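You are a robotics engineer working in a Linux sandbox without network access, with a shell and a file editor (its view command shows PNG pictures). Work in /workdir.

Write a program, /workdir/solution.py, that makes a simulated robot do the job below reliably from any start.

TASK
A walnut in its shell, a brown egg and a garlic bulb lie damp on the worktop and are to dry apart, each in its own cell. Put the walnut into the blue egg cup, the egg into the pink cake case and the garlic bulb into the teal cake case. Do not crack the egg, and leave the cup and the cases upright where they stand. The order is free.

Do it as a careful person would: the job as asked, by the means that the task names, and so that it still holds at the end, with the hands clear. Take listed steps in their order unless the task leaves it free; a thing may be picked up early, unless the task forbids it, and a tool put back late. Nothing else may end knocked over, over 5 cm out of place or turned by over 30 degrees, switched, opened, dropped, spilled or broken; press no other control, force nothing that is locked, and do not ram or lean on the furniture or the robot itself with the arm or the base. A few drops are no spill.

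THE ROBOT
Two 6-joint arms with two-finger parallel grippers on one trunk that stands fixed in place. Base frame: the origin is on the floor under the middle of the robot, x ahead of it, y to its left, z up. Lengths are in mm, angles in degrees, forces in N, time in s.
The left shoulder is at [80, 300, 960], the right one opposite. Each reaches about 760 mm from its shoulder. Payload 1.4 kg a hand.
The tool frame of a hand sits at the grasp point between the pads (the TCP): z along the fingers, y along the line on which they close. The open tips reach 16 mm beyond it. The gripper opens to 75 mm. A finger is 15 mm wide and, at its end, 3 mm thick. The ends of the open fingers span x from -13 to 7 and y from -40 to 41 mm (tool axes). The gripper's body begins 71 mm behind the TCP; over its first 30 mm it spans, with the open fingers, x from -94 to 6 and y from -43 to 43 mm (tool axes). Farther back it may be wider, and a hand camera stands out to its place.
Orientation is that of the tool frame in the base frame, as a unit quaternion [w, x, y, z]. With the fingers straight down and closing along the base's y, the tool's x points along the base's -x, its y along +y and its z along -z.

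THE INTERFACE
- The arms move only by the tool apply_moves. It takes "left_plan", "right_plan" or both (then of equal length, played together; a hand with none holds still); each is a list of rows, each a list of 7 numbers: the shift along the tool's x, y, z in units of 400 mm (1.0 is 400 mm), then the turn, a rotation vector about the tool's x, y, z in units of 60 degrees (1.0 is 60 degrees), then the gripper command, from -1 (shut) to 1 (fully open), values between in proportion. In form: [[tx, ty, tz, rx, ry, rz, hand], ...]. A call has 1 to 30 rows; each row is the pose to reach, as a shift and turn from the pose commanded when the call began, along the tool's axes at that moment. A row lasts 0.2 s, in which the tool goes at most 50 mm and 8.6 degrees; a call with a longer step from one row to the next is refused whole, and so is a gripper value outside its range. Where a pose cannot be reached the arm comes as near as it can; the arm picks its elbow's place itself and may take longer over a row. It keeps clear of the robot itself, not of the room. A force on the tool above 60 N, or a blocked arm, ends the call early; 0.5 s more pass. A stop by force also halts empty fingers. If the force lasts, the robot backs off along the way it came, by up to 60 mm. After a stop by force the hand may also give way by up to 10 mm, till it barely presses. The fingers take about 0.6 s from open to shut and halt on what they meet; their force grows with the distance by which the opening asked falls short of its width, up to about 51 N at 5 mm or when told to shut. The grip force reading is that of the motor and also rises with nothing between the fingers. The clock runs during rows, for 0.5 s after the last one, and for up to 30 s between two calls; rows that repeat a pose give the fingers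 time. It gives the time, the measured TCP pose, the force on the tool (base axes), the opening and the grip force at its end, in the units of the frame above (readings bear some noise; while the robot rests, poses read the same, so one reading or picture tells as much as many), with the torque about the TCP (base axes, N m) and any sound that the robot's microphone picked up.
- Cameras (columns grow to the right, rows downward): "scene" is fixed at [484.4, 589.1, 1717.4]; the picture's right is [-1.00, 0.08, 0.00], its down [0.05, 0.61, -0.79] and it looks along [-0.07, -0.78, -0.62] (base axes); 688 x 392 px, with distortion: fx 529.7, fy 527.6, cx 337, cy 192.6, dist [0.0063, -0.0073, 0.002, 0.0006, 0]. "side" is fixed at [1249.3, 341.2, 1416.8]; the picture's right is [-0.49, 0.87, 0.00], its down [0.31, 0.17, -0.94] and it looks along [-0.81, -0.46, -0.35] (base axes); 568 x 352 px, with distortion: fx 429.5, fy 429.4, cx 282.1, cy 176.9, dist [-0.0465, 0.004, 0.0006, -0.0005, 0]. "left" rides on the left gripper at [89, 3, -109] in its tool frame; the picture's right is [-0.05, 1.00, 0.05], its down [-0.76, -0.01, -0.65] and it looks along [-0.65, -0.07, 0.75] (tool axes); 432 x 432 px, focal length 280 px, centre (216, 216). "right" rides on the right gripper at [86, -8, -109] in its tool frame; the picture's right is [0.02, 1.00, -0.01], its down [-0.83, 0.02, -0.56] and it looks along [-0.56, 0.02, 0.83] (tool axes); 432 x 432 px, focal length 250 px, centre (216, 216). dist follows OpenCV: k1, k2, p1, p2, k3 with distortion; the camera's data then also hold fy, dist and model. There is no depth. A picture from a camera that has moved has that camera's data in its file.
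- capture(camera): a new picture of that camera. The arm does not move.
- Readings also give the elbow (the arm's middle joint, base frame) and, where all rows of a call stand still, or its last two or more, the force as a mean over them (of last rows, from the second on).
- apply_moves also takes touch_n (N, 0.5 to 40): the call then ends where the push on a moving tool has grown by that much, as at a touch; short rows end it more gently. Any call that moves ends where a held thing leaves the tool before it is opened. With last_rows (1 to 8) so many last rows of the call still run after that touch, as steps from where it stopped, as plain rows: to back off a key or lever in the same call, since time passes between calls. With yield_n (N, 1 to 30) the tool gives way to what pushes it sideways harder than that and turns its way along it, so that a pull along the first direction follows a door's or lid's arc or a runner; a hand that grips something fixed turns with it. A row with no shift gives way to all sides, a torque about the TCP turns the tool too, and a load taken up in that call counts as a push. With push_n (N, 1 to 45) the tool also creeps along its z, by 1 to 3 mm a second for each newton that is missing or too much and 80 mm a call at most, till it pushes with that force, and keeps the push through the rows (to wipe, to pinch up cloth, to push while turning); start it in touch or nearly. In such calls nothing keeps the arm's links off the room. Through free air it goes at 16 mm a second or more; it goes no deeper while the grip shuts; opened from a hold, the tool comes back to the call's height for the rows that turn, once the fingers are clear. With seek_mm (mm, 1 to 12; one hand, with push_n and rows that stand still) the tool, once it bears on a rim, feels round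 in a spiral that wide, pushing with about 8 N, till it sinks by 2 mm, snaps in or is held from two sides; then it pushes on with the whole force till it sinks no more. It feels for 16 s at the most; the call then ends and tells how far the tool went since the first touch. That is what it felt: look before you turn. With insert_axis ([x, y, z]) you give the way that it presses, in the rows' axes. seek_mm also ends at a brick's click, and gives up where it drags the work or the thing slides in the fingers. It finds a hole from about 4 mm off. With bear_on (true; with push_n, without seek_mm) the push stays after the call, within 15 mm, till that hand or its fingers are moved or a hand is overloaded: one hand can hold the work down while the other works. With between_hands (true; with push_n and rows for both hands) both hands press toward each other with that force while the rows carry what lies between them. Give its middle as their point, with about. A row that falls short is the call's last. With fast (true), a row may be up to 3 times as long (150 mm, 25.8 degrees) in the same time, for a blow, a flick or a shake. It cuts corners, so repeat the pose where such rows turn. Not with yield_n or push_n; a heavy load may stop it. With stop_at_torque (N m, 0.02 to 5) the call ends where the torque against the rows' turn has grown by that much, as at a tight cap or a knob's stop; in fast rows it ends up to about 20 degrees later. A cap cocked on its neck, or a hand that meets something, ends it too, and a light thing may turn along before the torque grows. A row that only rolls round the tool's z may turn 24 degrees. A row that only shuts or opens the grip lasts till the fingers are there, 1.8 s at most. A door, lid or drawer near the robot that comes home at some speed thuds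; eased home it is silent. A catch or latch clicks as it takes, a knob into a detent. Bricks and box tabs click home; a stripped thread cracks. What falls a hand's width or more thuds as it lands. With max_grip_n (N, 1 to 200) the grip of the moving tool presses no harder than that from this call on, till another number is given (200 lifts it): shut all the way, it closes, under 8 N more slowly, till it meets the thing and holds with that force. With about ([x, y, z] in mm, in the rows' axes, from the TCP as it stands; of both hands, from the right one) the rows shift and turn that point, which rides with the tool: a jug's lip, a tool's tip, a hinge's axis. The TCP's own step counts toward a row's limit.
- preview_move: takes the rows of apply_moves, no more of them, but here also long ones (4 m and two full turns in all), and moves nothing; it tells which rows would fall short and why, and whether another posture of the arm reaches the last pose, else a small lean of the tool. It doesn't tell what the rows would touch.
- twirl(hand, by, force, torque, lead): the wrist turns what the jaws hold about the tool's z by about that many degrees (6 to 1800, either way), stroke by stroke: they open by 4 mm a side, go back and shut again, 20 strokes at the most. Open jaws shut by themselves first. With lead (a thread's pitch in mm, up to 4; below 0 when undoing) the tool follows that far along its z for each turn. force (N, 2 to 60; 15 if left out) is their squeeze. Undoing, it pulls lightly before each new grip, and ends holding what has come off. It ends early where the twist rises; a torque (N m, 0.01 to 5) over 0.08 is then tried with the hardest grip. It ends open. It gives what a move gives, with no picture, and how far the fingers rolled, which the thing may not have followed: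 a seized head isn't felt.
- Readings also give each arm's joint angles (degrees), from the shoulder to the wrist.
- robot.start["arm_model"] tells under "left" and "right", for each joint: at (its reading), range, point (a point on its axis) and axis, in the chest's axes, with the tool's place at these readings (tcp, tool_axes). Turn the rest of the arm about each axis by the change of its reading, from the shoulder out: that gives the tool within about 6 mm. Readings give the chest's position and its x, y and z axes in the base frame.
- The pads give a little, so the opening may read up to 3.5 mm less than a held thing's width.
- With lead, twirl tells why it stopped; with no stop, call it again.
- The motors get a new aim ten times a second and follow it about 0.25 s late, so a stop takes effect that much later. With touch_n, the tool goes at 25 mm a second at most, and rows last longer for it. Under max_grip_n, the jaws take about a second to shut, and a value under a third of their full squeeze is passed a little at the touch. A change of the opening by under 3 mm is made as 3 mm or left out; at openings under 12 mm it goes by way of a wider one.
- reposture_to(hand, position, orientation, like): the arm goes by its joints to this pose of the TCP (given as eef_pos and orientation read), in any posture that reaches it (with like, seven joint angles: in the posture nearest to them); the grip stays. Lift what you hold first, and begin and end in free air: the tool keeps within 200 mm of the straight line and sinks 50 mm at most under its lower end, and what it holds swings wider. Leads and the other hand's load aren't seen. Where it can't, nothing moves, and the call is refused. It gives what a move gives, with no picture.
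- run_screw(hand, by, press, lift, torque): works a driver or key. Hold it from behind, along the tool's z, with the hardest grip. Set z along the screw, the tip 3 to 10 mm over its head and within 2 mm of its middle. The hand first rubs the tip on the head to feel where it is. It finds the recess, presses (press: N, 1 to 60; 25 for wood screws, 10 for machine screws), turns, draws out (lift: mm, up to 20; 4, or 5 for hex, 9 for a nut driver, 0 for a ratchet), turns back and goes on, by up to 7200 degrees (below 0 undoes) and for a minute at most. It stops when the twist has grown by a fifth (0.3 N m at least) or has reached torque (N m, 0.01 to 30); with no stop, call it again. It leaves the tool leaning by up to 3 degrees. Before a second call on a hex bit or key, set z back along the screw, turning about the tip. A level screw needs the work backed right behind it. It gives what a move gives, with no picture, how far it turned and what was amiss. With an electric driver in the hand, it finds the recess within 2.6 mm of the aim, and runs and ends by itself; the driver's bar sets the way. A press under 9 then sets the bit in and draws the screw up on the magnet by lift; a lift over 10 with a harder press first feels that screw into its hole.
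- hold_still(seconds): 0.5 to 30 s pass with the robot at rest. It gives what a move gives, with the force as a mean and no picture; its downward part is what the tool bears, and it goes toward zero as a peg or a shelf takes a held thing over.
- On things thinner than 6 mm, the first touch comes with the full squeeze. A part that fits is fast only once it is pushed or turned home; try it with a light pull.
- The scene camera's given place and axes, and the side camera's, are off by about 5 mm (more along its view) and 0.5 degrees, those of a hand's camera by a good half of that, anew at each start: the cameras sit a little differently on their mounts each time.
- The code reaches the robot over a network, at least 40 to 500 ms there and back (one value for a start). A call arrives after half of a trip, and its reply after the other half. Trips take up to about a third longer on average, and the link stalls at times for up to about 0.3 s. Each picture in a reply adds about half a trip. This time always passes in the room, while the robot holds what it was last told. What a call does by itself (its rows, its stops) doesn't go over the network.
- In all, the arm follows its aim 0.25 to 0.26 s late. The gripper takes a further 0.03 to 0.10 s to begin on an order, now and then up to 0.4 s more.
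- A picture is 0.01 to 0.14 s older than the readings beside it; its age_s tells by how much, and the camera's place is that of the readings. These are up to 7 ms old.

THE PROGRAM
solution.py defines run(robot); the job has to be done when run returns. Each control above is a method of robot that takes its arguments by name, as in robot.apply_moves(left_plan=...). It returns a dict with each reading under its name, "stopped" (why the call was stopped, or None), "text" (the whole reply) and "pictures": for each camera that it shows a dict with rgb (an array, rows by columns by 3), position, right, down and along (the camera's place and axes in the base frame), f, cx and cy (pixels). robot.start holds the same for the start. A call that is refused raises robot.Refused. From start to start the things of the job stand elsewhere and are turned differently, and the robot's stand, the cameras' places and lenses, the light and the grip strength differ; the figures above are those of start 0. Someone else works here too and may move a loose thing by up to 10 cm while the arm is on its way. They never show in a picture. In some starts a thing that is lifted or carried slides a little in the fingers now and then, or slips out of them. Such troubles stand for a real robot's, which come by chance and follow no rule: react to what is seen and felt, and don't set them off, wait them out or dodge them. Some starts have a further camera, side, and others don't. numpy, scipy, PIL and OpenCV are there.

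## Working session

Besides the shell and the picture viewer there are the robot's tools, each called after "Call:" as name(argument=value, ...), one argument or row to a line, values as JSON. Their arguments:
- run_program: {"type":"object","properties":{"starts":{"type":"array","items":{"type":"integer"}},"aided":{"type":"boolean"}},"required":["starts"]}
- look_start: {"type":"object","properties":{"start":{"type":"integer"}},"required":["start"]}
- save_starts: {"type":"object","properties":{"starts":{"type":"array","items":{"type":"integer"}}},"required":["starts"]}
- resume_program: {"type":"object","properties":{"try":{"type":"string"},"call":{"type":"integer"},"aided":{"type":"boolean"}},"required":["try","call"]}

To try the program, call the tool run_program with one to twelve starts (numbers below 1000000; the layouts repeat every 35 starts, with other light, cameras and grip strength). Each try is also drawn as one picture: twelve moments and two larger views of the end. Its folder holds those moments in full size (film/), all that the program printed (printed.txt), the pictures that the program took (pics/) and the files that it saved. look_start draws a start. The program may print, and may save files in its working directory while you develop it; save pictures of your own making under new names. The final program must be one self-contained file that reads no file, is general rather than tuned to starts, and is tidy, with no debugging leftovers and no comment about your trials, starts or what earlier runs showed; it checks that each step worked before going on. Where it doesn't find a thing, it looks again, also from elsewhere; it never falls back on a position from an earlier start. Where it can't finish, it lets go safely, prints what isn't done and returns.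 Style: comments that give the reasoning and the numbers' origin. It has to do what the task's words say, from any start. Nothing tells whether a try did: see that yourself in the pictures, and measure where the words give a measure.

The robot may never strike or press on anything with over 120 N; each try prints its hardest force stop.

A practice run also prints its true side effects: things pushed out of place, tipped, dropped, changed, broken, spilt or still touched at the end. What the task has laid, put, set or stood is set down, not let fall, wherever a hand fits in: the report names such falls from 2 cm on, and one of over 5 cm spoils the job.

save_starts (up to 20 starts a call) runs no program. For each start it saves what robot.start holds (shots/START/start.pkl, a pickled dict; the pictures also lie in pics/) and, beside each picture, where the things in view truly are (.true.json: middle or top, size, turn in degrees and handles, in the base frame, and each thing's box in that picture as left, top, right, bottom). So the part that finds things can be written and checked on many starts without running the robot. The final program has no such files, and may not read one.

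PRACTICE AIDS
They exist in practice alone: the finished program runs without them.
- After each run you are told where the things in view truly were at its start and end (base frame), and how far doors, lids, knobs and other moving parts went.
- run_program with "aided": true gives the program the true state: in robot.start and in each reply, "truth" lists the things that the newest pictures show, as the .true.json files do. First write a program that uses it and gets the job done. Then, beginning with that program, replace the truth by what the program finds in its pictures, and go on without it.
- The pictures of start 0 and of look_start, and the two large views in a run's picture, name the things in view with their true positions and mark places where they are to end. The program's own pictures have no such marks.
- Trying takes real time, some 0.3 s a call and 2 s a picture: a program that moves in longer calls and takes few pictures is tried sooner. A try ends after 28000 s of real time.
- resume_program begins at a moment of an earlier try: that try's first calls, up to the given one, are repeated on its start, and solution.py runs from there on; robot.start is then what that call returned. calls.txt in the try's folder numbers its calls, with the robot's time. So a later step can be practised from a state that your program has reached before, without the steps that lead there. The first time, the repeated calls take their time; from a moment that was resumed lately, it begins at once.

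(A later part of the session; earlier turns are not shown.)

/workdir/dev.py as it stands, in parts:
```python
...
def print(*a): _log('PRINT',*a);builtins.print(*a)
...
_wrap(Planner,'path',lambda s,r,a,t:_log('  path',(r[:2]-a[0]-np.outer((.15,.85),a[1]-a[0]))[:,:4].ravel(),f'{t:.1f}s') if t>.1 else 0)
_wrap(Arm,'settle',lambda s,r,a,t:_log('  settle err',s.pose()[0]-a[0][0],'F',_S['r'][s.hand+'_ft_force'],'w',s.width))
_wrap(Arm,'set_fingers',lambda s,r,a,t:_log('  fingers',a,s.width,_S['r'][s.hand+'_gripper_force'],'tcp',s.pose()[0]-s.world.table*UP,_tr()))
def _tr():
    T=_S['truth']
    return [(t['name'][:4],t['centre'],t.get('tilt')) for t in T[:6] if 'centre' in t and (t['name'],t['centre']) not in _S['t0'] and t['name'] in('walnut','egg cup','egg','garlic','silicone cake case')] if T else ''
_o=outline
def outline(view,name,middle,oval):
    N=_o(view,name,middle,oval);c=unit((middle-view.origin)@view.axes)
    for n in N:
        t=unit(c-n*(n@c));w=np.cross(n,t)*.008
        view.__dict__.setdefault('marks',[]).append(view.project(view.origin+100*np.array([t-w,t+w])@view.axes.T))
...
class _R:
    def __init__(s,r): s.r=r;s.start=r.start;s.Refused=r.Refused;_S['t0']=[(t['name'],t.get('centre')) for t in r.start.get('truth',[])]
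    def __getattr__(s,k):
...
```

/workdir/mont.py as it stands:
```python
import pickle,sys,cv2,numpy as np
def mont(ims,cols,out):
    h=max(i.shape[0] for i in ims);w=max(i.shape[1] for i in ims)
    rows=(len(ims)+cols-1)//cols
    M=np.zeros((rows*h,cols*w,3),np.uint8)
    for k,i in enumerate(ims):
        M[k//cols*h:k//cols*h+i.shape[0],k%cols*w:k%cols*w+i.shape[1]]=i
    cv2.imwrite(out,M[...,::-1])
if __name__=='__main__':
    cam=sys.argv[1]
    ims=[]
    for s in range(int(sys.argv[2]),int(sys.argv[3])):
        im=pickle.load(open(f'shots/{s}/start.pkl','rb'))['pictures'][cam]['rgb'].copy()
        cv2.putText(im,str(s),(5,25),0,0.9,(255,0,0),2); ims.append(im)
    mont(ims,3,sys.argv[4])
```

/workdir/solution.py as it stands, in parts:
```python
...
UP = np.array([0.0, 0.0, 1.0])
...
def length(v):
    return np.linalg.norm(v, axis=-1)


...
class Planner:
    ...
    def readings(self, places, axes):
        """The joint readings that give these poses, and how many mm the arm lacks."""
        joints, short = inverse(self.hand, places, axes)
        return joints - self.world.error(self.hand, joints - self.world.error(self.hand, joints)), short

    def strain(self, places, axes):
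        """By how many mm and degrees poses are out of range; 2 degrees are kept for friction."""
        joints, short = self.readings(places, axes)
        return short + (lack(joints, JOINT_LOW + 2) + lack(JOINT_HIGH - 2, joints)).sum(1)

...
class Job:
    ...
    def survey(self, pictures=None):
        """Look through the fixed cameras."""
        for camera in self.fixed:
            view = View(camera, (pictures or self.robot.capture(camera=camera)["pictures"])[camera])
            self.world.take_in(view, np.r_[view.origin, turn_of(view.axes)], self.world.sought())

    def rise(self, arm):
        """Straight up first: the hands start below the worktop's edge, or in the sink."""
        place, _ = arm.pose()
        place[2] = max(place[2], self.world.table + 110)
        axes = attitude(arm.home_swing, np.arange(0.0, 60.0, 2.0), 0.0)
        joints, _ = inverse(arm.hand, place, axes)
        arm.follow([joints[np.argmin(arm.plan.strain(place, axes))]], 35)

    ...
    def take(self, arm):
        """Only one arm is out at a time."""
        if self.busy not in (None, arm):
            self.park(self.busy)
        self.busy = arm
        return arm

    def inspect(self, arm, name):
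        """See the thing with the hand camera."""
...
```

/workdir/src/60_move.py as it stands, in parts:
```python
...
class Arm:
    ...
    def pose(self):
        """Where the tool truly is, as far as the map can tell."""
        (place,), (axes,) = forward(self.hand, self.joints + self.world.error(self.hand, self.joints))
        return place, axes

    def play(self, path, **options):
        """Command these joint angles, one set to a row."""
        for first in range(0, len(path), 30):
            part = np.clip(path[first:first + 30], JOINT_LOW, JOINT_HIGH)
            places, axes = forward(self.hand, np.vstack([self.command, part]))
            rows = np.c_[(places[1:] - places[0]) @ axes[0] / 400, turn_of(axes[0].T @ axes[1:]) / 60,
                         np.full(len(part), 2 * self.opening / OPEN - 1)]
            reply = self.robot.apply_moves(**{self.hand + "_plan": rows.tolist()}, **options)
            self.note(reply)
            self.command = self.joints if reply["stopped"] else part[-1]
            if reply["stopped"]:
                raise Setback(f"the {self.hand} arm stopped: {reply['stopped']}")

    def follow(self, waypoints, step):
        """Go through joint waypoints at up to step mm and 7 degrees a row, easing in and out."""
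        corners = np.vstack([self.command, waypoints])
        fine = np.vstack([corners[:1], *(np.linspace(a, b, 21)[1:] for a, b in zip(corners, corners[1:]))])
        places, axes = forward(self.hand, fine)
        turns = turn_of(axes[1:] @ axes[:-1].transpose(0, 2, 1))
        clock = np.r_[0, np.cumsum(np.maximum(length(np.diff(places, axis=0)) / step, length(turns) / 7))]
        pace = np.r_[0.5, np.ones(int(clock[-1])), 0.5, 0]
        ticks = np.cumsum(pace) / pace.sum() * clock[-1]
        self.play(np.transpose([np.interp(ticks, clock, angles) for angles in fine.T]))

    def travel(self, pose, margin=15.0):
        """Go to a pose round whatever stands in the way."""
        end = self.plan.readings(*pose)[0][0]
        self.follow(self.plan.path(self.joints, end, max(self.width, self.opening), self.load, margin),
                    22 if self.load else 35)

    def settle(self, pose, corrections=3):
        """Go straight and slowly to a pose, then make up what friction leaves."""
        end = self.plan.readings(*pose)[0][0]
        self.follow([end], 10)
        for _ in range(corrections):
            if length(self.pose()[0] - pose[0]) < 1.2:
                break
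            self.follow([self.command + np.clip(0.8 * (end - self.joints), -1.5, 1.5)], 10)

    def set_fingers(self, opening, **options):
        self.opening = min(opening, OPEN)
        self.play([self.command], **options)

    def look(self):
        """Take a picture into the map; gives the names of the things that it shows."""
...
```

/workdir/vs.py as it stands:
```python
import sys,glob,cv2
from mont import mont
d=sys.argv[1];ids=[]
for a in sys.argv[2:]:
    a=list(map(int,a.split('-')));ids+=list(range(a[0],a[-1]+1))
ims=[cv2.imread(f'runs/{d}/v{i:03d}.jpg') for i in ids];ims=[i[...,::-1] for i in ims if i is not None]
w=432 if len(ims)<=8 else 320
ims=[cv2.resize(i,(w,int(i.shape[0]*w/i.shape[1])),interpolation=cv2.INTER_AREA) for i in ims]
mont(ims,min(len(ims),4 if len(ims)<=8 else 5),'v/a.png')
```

```bash
cd /workdir && cat runs/007_start0/out.txt
```

```text
go [-22.2  -1.0  43.7] [ -0.1   0.1  -1.1   1.3]
down [ -1.5  -0.1   7.4] [  0.0  -0.4  -1.0   1.0]
hold [ -1.5  -0.5   7.5] [ -0.0  -0.3  -1.0   1.1]
hold [ -1.5  -0.5   7.5] [ -0.0  -0.3  -1.0   1.1]
hold [ -1.5  -0.5   7.5] [ -0.0  -0.3  -1.0   1.1]
hold [ -1.5  -0.5   7.5] [ -0.0  -0.3  -1.0   1.1]
zero [ -1.5  -0.5   7.5] [ -0.0  -0.3  -1.0   1.1]
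zero [ -1.5  -0.5   7.5] [ -0.0  -0.3  -1.0   1.1]
zero [ -1.5  -0.5   7.5] [ -0.0  -0.3  -1.0   1.1]
zero [ -1.5  -0.5   7.5] [ -0.0  -0.3  -1.0   1.1]
zero [ -1.5  -0.5   7.5] [ -0.0  -0.3  -1.0   1.1]
step-1 [ -0.7  -0.4   6.7] [ -0.0  -0.3  -1.1   0.9]
step-2 [ -0.7  -0.8   4.2] [ -0.1  -0.2  -1.0   0.9]
step-3 [ -0.6  -0.3   3.0] [ -0.0  -0.2  -0.9   0.8]
step-4 [ -0.9  -1.5  -2.0] [ -0.1   0.1  -0.8   0.9]
step-5 [ -0.9   0.1  -3.5] [  0.0   0.1  -0.6   0.8]
step-6 [ -1.0  -0.5  -4.5] [ -0.0   0.2  -0.9   1.0]
step-7 [ -0.9  -0.3  -5.3] [ -0.0   0.3  -1.0   1.1]
step-8 [ -0.7  -0.2  -5.8] [  0.0   0.3  -1.3   1.3]
step-6 [ -0.7  -0.1  -6.1] [  0.0   0.2  -0.5   0.6]
step-4 [ -0.4  -0.7  -4.8] [ -0.1   0.1  -0.1   0.3]
step-2 [  0.4  -0.6  -0.1] [ -0.0  -0.1  -0.1  -0.1]
step0 [  0.0  -0.4   2.3] [ -0.0  -0.4   0.3  -0.3]
step2 [  0.2  -0.1   6.3] [  0.0  -0.4  -0.1  -0.1]
step4 [ -0.0   0.0   8.0] [  0.0  -0.5   0.2  -0.2]
step6 [ -0.3  -0.1  10.2] [  0.0  -0.5   0.3  -0.3]
step8 [ -0.5  -0.1  12.2] [  0.0  -0.6   0.4  -0.3]
step10 [ -0.7   0.2  14.6] [  0.1  -0.7   0.4  -0.2]
step12 [ -1.2  -0.1  17.0] [  0.0  -0.8   0.5  -0.3]
step14 [ -0.2  -0.1  18.0] [  0.0  -0.5   0.3  -0.3]
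step16 [ -0.5  -0.6  19.8] [ -0.0  -0.7   0.6  -0.4]
step18 [  0.2  -0.2  21.6] [  0.0  -0.6   0.6  -0.6]
slow [ -0.4  -0.5  -8.6] [ -0.0   1.1  -0.6   0.8]
hold [ -0.4  -0.5  -8.7] [ -0.0   1.1  -0.6   0.8]
slow [  0.5   0.4  -6.9] [  0.1   1.0  -0.7   0.6]
hold [  0.2  -0.1  -7.6] [  0.0   1.1  -0.7   0.7]
slow [  0.0  -0.5  -9.1] [ -0.0   1.2  -0.7   0.8]
hold [  0.0  -0.5  -9.1] [ -0.0   1.2  -0.7   0.8]
to [  1.7   3.1 -12.6] [  0.4   1.3   0.1  -0.3]
```

```bash
cd /workdir && python - <<'E'
import pickle
st,L=pickle.load(open('runs/006_start8/log.pkl','rb'))
T0=st['truth'][:6];print([(t['size'],t['foot_top_z']) for t in T0])
last={}
for k,kw,r in L: pass
E
tr -s ' ' < runs/006_start8/out.txt | sed 's/\.0//g' | grep -E "fingers|release|load|err" | sed -E 's/\[\(.*\), (\(.*\), \(.*\))\]/\1/' | cut -c1-170; python vs.py 006_start8 5-34
```

```text
[([34.0, 29.0, 29.0], [913.0, 942.0]), ([47.0, 47.0, 48.0], [913.0, 961.0]), ([55.0, 42.0, 41.0], [913.0, 954.0]), ([65.0, 65.0, 30.0], [913.0, 944.0]), ([43.0, 41.0, 39.0], [913.0, 952.0]), ([65.0, 65.0, 30.0], [913.0, 944.0])]
18 settle err [-0.2 1.2 1.1] F [1.2, 0.1, 1.8] w 65
20 settle err [0.3 1.4 5.3] F [-1.5, 0.9, 1.3] w 65
22 settle err [0.5 0.8 5.8] F [-0.1, -0.9, 2.4] w 65
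24 settle err [ 0.2 -0.2 -1. ] F [-1.9, -0.3, -0.1] w 65
27 fingers (0,) 43.2 14.8 tcp [ 475.3 -282.1 24.1] [('garl', [485, -282, 933], 0)]
28 settle err [ -3.8 0.8 -11.2] F [1.1, 0.9, -2.8] w 43.2
28 load [-1.1 0. 7.3] 43.2
28 PLAN release teal case right r 625 [ -2.3 45.2 -11.3 14.5 0. ] slope -8 w 48.2 strain [0.] gaps [22.3 1.2] q [-5.9 50.8 43.8 35.5 2.3 -9.1] 0.1s
32 load [4.5 0. 8. ] 43.2
32 PLAN release teal case right r 626 [ 2.6 46.2 0.1 12.3 0.2] slope 0 w 48.2 strain [0.] gaps [28.4 1.2] q [-7. 50.7 43.9 34.2 -2.4 -2.1] 0s
35 settle err [-2.8 0.4 -5. ] F [-7.1, 0.8, -2.8] w 43.2
35 load [3.3 0. 5. ] 43.2
38 settle err [0.1 0.1 0.5] F [1.2, 0.7, 0.7] w 43.2
39 fingers (48.2,) 48.2 0 tcp [ 679.6 -378.4 40.7] [('garl', [684, -377, 935], 25), ('sili', [686, -377, 928], 0)]
41 settle err [ -0.2 1.7 -10.3] F [-8.8, 1.1, -4.3] w 48.2
55 settle err [-0.3 -1. 3.8] F [0, 0.9, 1.2] w 63.2
56 settle err [ 0.1 -0.7 5.6] F [-0.9, 0.5, 2.4] w 63.2
58 settle err [ 0.8 -0.6 4.4] F [-2, -1.2, 0.3] w 63.2
61 settle err [ 0.8 -0.2 0.5] F [0, -0.3, 1.9] w 63.2
63 fingers (0,) 41 9.6 tcp [ 483.8 -169.8 25. ] ('garl', [684, -377, 935], 25), ('sili', [686, -377, 928], 0)
65 settle err [ -1.5 -0.5 -10.2] F [1.2, -0.3, -2.7] w 41
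65 load [ 0.5 -0. 5.5] 41
65 PLAN release pink case right r 471 [-5.2 30.2 2.2 11.1 0.4] slope 1 w 46 strain [0.] gaps [20.7 1.2] q [27.9 24.3 82.7 37.6 2.7 6.6] 0.1s
68 load [ 1.4 -0. 4.8] 41
68 PLAN release pink case right r 469 [-2.5 35.8 -0.9 11.4 0.7] slope -1 w 46 strain [0.] gaps [21.4 1.2] q [28.3 19.3 91.9 27.9 1.9 1.7] 0s
72 settle err [-0.1 -0.5 -3.8] F [4.6, 1.7, 0.4] w 41
72 load [ 2.3 -0. 4. ] 41
75 settle err [-0.1 -0.1 1.1] F [-0.2, -0.7, 2] w 41
76 fingers (46,) 46.1 0 tcp [477.7 -86.9 39.8] ('garl', [684, -377, 935], 25), ('sili', [686, -377, 928], 0)
78 settle err [ 0.6 -0.5 -8.8] F [-0.4, -0.5, -2.5] w 46.1
94 settle err [ 0.6 -0.4 -2.9] F [4.1, -1.5, 1.5] w 50.9
96 settle err [ 1.1 -0.3 6. ] F [0.3, -0.3, 1.8] w 50.9
98 settle err [1.3 0.1 6.2] F [-0.9, -0.3, 2] w 50.9
100 settle err [0.4 0.3 0.7] F [0.5, -0.3, 1.9] w 50.9
103 fingers (0,) 29.5 13.1 tcp [449.8 159.6 19.3] ('garl', [684, -377, 935], 25), ('sili', [686, -377, 928], 0)
104 settle err [-1.2 0.2 -7.9] F [0.8, 0, -2.5] w 29.5
104 load [-1.8 0. 6. ] 29.5
104 PLAN release blue cup left r 533 [ 5.1 36.3 -31.3 20.9 0.1] slope -18 w 34.5 strain [0.] gaps [40. 1.2] q [-30.5 32. 69.6 39.4 -1.2 -33. ] 0.1s
107 load [-1.8 0. 6.3] 29.5
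107 PLAN release blue cup left r 533 [ 2.2 35.9 15.8 21. 0. ] slope 9 w 34.5 strain [0.] gaps [42.9 1.2] q [-34.3 34.1 65.3 41.6 -1.8 13.7] 0.1s
112 settle err [0.6 0.3 1.9] F [-3.2, 3, -1] w 29.5
112 load [-1.6 0. 5.6] 29.5
116 settle err [ 0.3 -1. -2. ] F [1.2, -0.3, 1.4] w 29.5
117 fingers (34.5,) 34.6 0.1 tcp [505.9 14.3 59.5] ('garl', [684, -377, 935], 25), ('sili', [686, -377, 928], 0)
119 settle err [ 1.7 1.3 -10.5] F [0, 0.4, -1.3] w 34.6[ WARN:0@0.046] global loadsave.cpp:275 findDecoder imread_('runs/006_start8/v033.jpg'): can't open/read file: check file path/integrity
[ WARN:0@0.046] global loadsave.cpp:275 findDecoder imread_('runs/006_start8/v034.jpg'): can't open/read file: check file path/integrity
```

View /workdir/v/a.png

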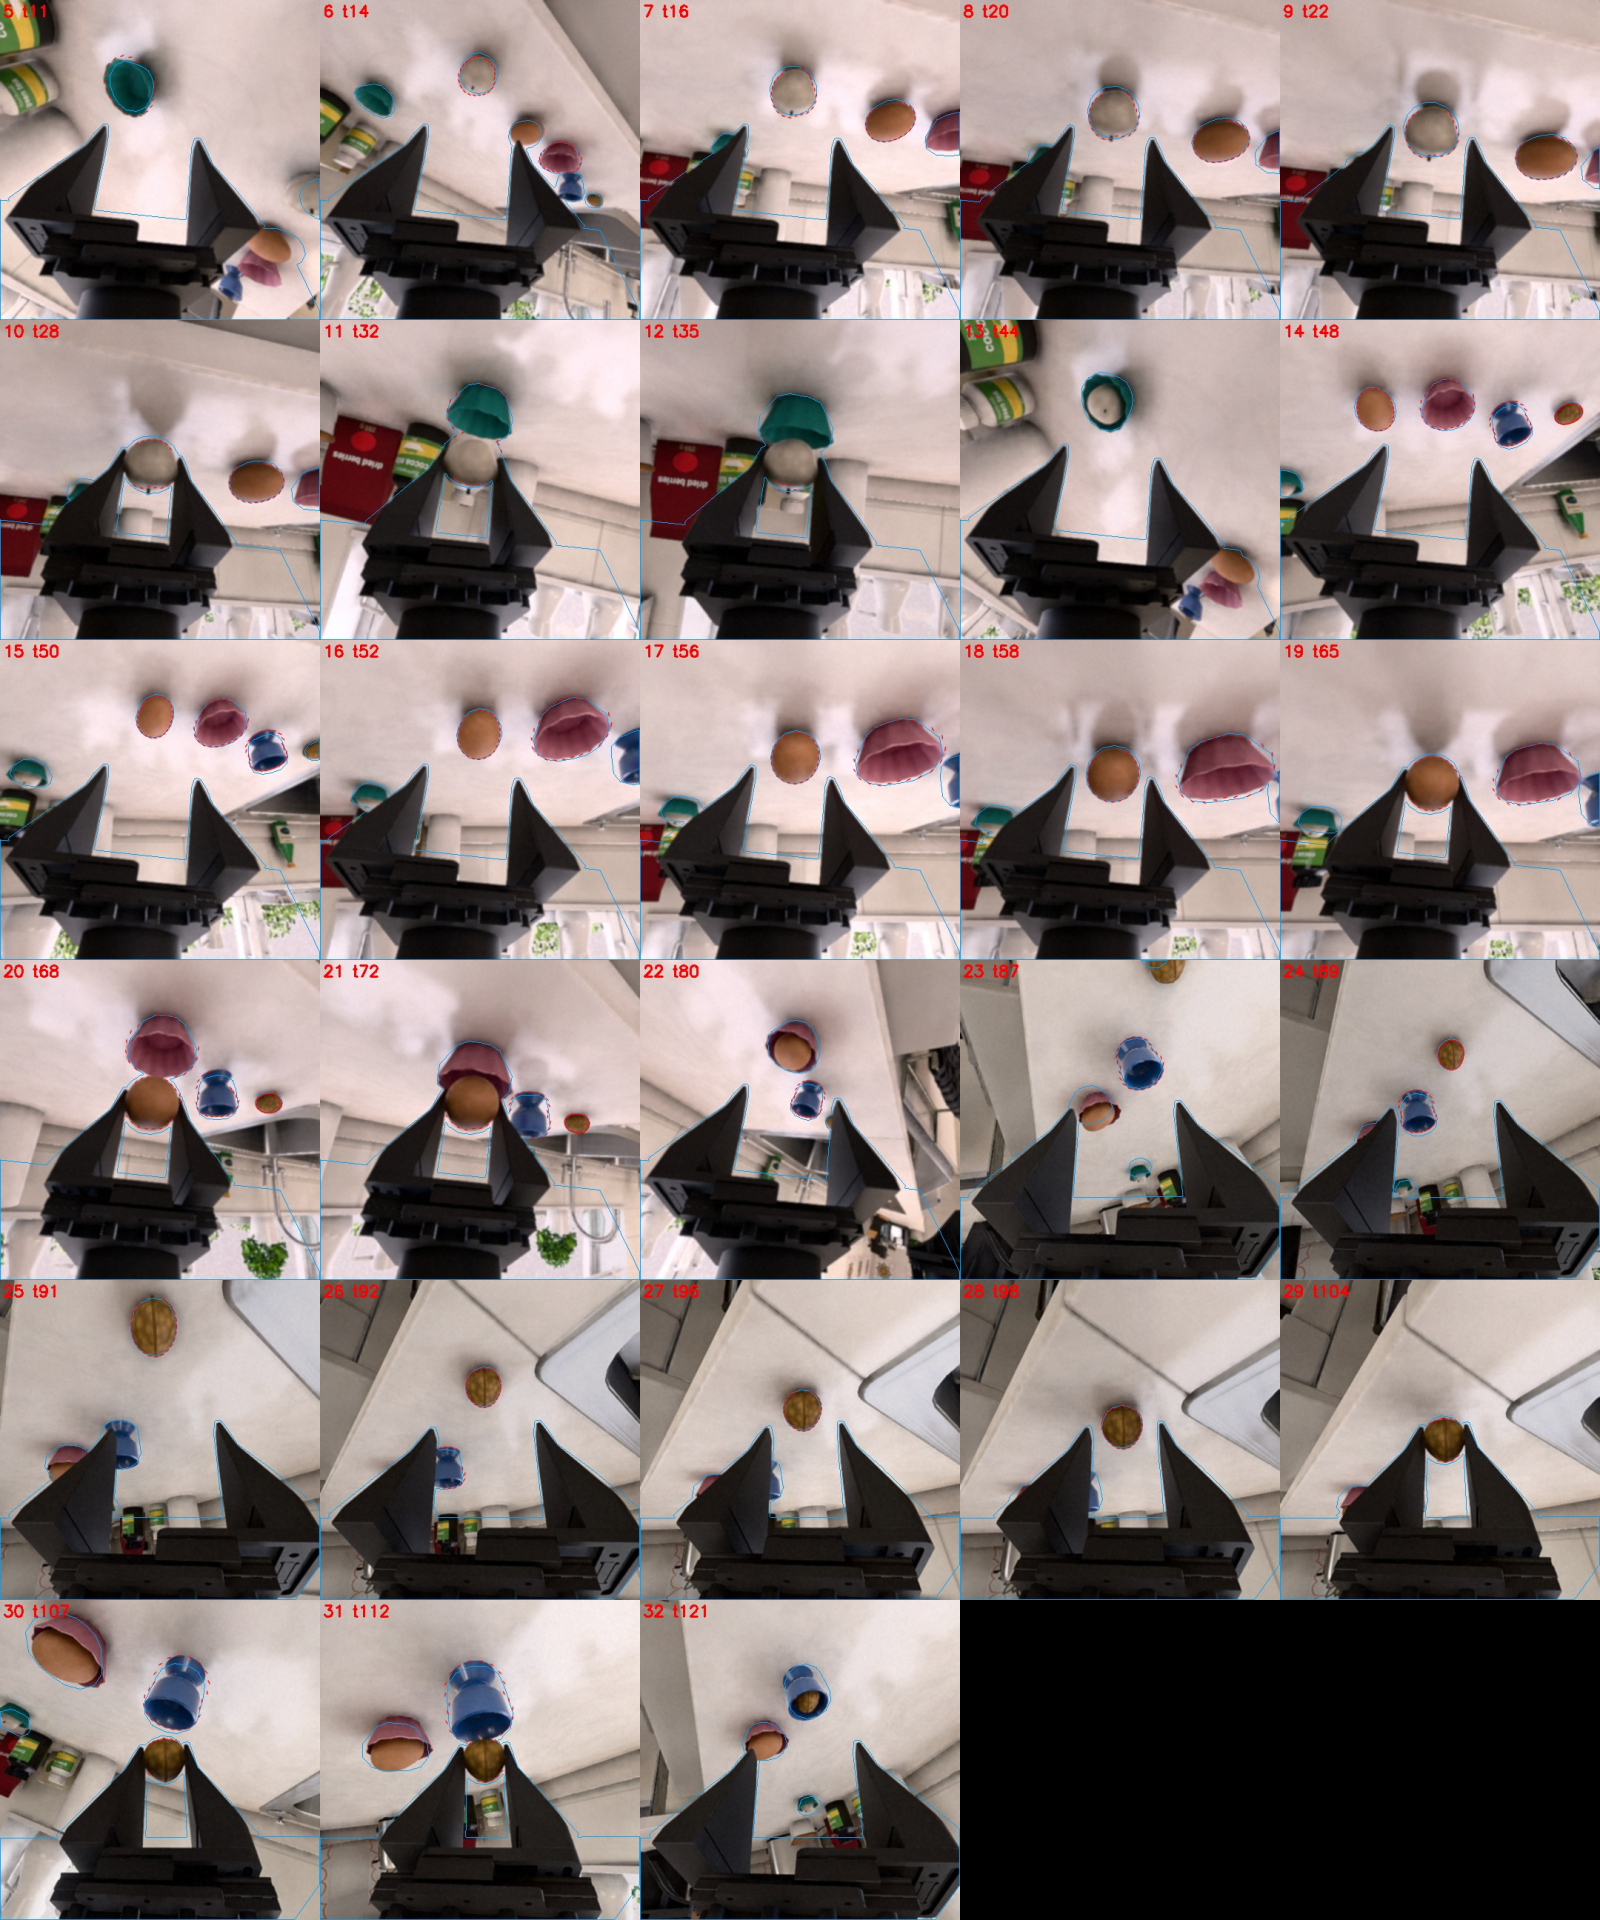

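```bash
cd /workdir && python - <<'E'
p='src/60_move.py';s=open(p).read()
s=s.replace('''        pace = np.r_[0.5, np.ones(int(clock[-1])), 0.5, 0]
        ticks = np.cumsum(pace) / pace.sum() * clock[-1]
''','''        ticks = np.linspace(0, clock[-1], int(clock[-1]) + 2)[1:]
''').replace(' a row, easing in and out."""',' a row."""')
a=s.index('    def settle');b=s.index('    def set_fingers')
s=s[:a]+'''    def settle(self, pose, tolerance):
        """Close in on a pose by the readings; gives the distance that is left.

        Friction leaves the tool up to 10 mm to either side of a command, so
        each step covers only 70 % of the way. The command stays within 2.5
        degrees a joint of the goal, which presses with a few newtons at most.
        """
        end = self.plan.readings(*pose)[0][0]
        for _ in range(7):
            if length(self.pose()[0] - pose[0]) < tolerance and np.abs(end - self.joints)[3:].max() < 3:
                break
            self.follow([np.clip(self.command + 0.7 * (end - self.joints), np.minimum(self.joints, end) - 2.5,
                                 np.maximum(self.joints, end) + 2.5)], 14)
        return length(self.pose()[0] - pose[0])

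'''+s[b:]
open(p,'w').write(s)
p='dev.py';s=open(p).read()
a=s.index('def _tr');b=s.index('_o=outline')
s=s[:a]+'''def _tr():
    o=[]
    for t in (_S['truth'] or [])[:6]:
        k=(t['name'],t.get('centre'))
        if k not in _S['t0'] and k[0] in('walnut','egg cup','egg','garlic','silicone cake case'):
            _S['t0'].append(k);o.append(f"{k[0][-4:]}@{k[1][0]:.0f},{k[1][1]:.0f},{k[1][2]-_S['z']:.0f}/{t.get('tilt')}")
    return ' '.join(o)
'''+s[b:]
s=s.replace("s.Refused=r.Refused;","s.Refused=r.Refused;_S['z']=r.start['truth'][0]['foot_top_z'][0] if 'truth' in r.start else 0;")
s=s.replace("'F',_S['r'][s.hand+'_ft_force'],'w',s.width))","'Fz',_S['r'][s.hand+'_ft_force'][2],_tr()))")
open(p,'w').write(s)
E
cat src/*.py > solution.py && cat >> solution.py <<'E'
def run(robot):
    j=Job(robot);w=j.world;j.survey(robot.start['pictures']);a=j.arms[1];j.rise(a)
    for cell,hs in(('pink case',(29,26,22,16,10,5)),('blue cup',(46,43,39,34,30))):
        j.inspect(a,cell);a.opening=10
        for roll in (0,90):
          def aim(h): return a.plan.aim(cell,h*UP,np.array([0,0,15.]),np.array([0,18. if roll==0 else 8,roll]))
          if a.plan.strain(*aim(60).pose(w))[0]>0: continue
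          a.travel(aim(70).pose(w));a.look();a.settle(aim(55).pose(w),3);a.look()
          for h in hs:
            a.settle(aim(h).pose(w),1);a.set_fingers(62,max_grip_n=8);print(cell,roll,h,a.width,_tr());a.set_fingers(10)
          a.settle(aim(70).pose(w),5)
        a.opening=75
    j.take(None)
E
cat dev.py >> solution.py
```

```text
(no output)
```

Call:
run_program(
  starts=[28],
  aided=true,
)

```text
start 28: the program ran to its end; ended at 49 s after 34 calls; force stops 1, the hardest at 60 N; side effects: cake case is still touched; picture: runs/008_start28/film.png
truly, at the start (base frame, mm): walnut middle [539.0, -314.0, 928.0], turned 151.0 degrees; egg cup middle [428.0, -290.0, 937.0], turned 82.0 degrees; egg middle [605.0, -455.0, 934.0], turned 153.0 degrees; silicone cake case middle [452.0, -510.0, 929.0], turned 123.0 degrees; garlic middle [442.0, -663.0, 933.0], turned 13.0 degrees; silicone cake case middle [487.0, -758.0, 929.0], turned -107.0 degrees; dishwasher program dial middle [232.0, -498.0, 781.0], turned to 0.0 degrees (shut 0.0, open 240.0); dishwasher power button middle [251.0, -399.0, 775.0], slid to -0.0 (shut 0.0, open 2.0)
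truly, at the end (base frame, mm): walnut middle [539.0, -314.0, 928.0], turned 151.0 degrees; egg cup middle [428.0, -290.0, 937.0], turned 82.0 degrees; egg middle [605.0, -455.0, 934.0], turned 153.0 degrees; silicone cake case middle [451.0, -508.0, 935.0], turned 133.0 degrees; garlic middle [442.0, -663.0, 933.0], turned 13.0 degrees; silicone cake case middle [487.0, -758.0, 929.0], turned -107.0 degrees; kitchen roll middle [839.0, -712.0, 1026.0], turned -115.0 degrees
truly, parts that move: dishwasher program dial turns from 0 (shut) to 240 (open) degrees: 0 at the start, 0 to 0 on the way, 0 at the end; dishwasher power button slides from 0 (shut) to 2 (open) mm: -0 at the start, -0 to -0 on the way, -0 at the end
pink case 0 29 62.3 
pink case 0 26 40.0 
pink case 0 22 39.2 
on.py", line 1072, in g
    t=time.process_time();r=f(self,*a,**k);after(self,r,a,time.process_time()-t);return r
                            ~^^^^^^^^^^^^^
  File "solution.py", line 864, in set_fingers
    self.play([self.command], **options)
    ~~~~~~~~~^^^^^^^^^^^^^^^^^^^^^^^^^^^
  File "solution.py", line 829, in play
    raise Setback(f"the {self.hand} arm stopped: {reply['stopped']}")
<run_path>.Setback: the right arm stopped: stopped in row 1 (right hand): the force on the tool passed its limit at 60 N (the readings are from after the stop); the commanded pose is now the measured one
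```

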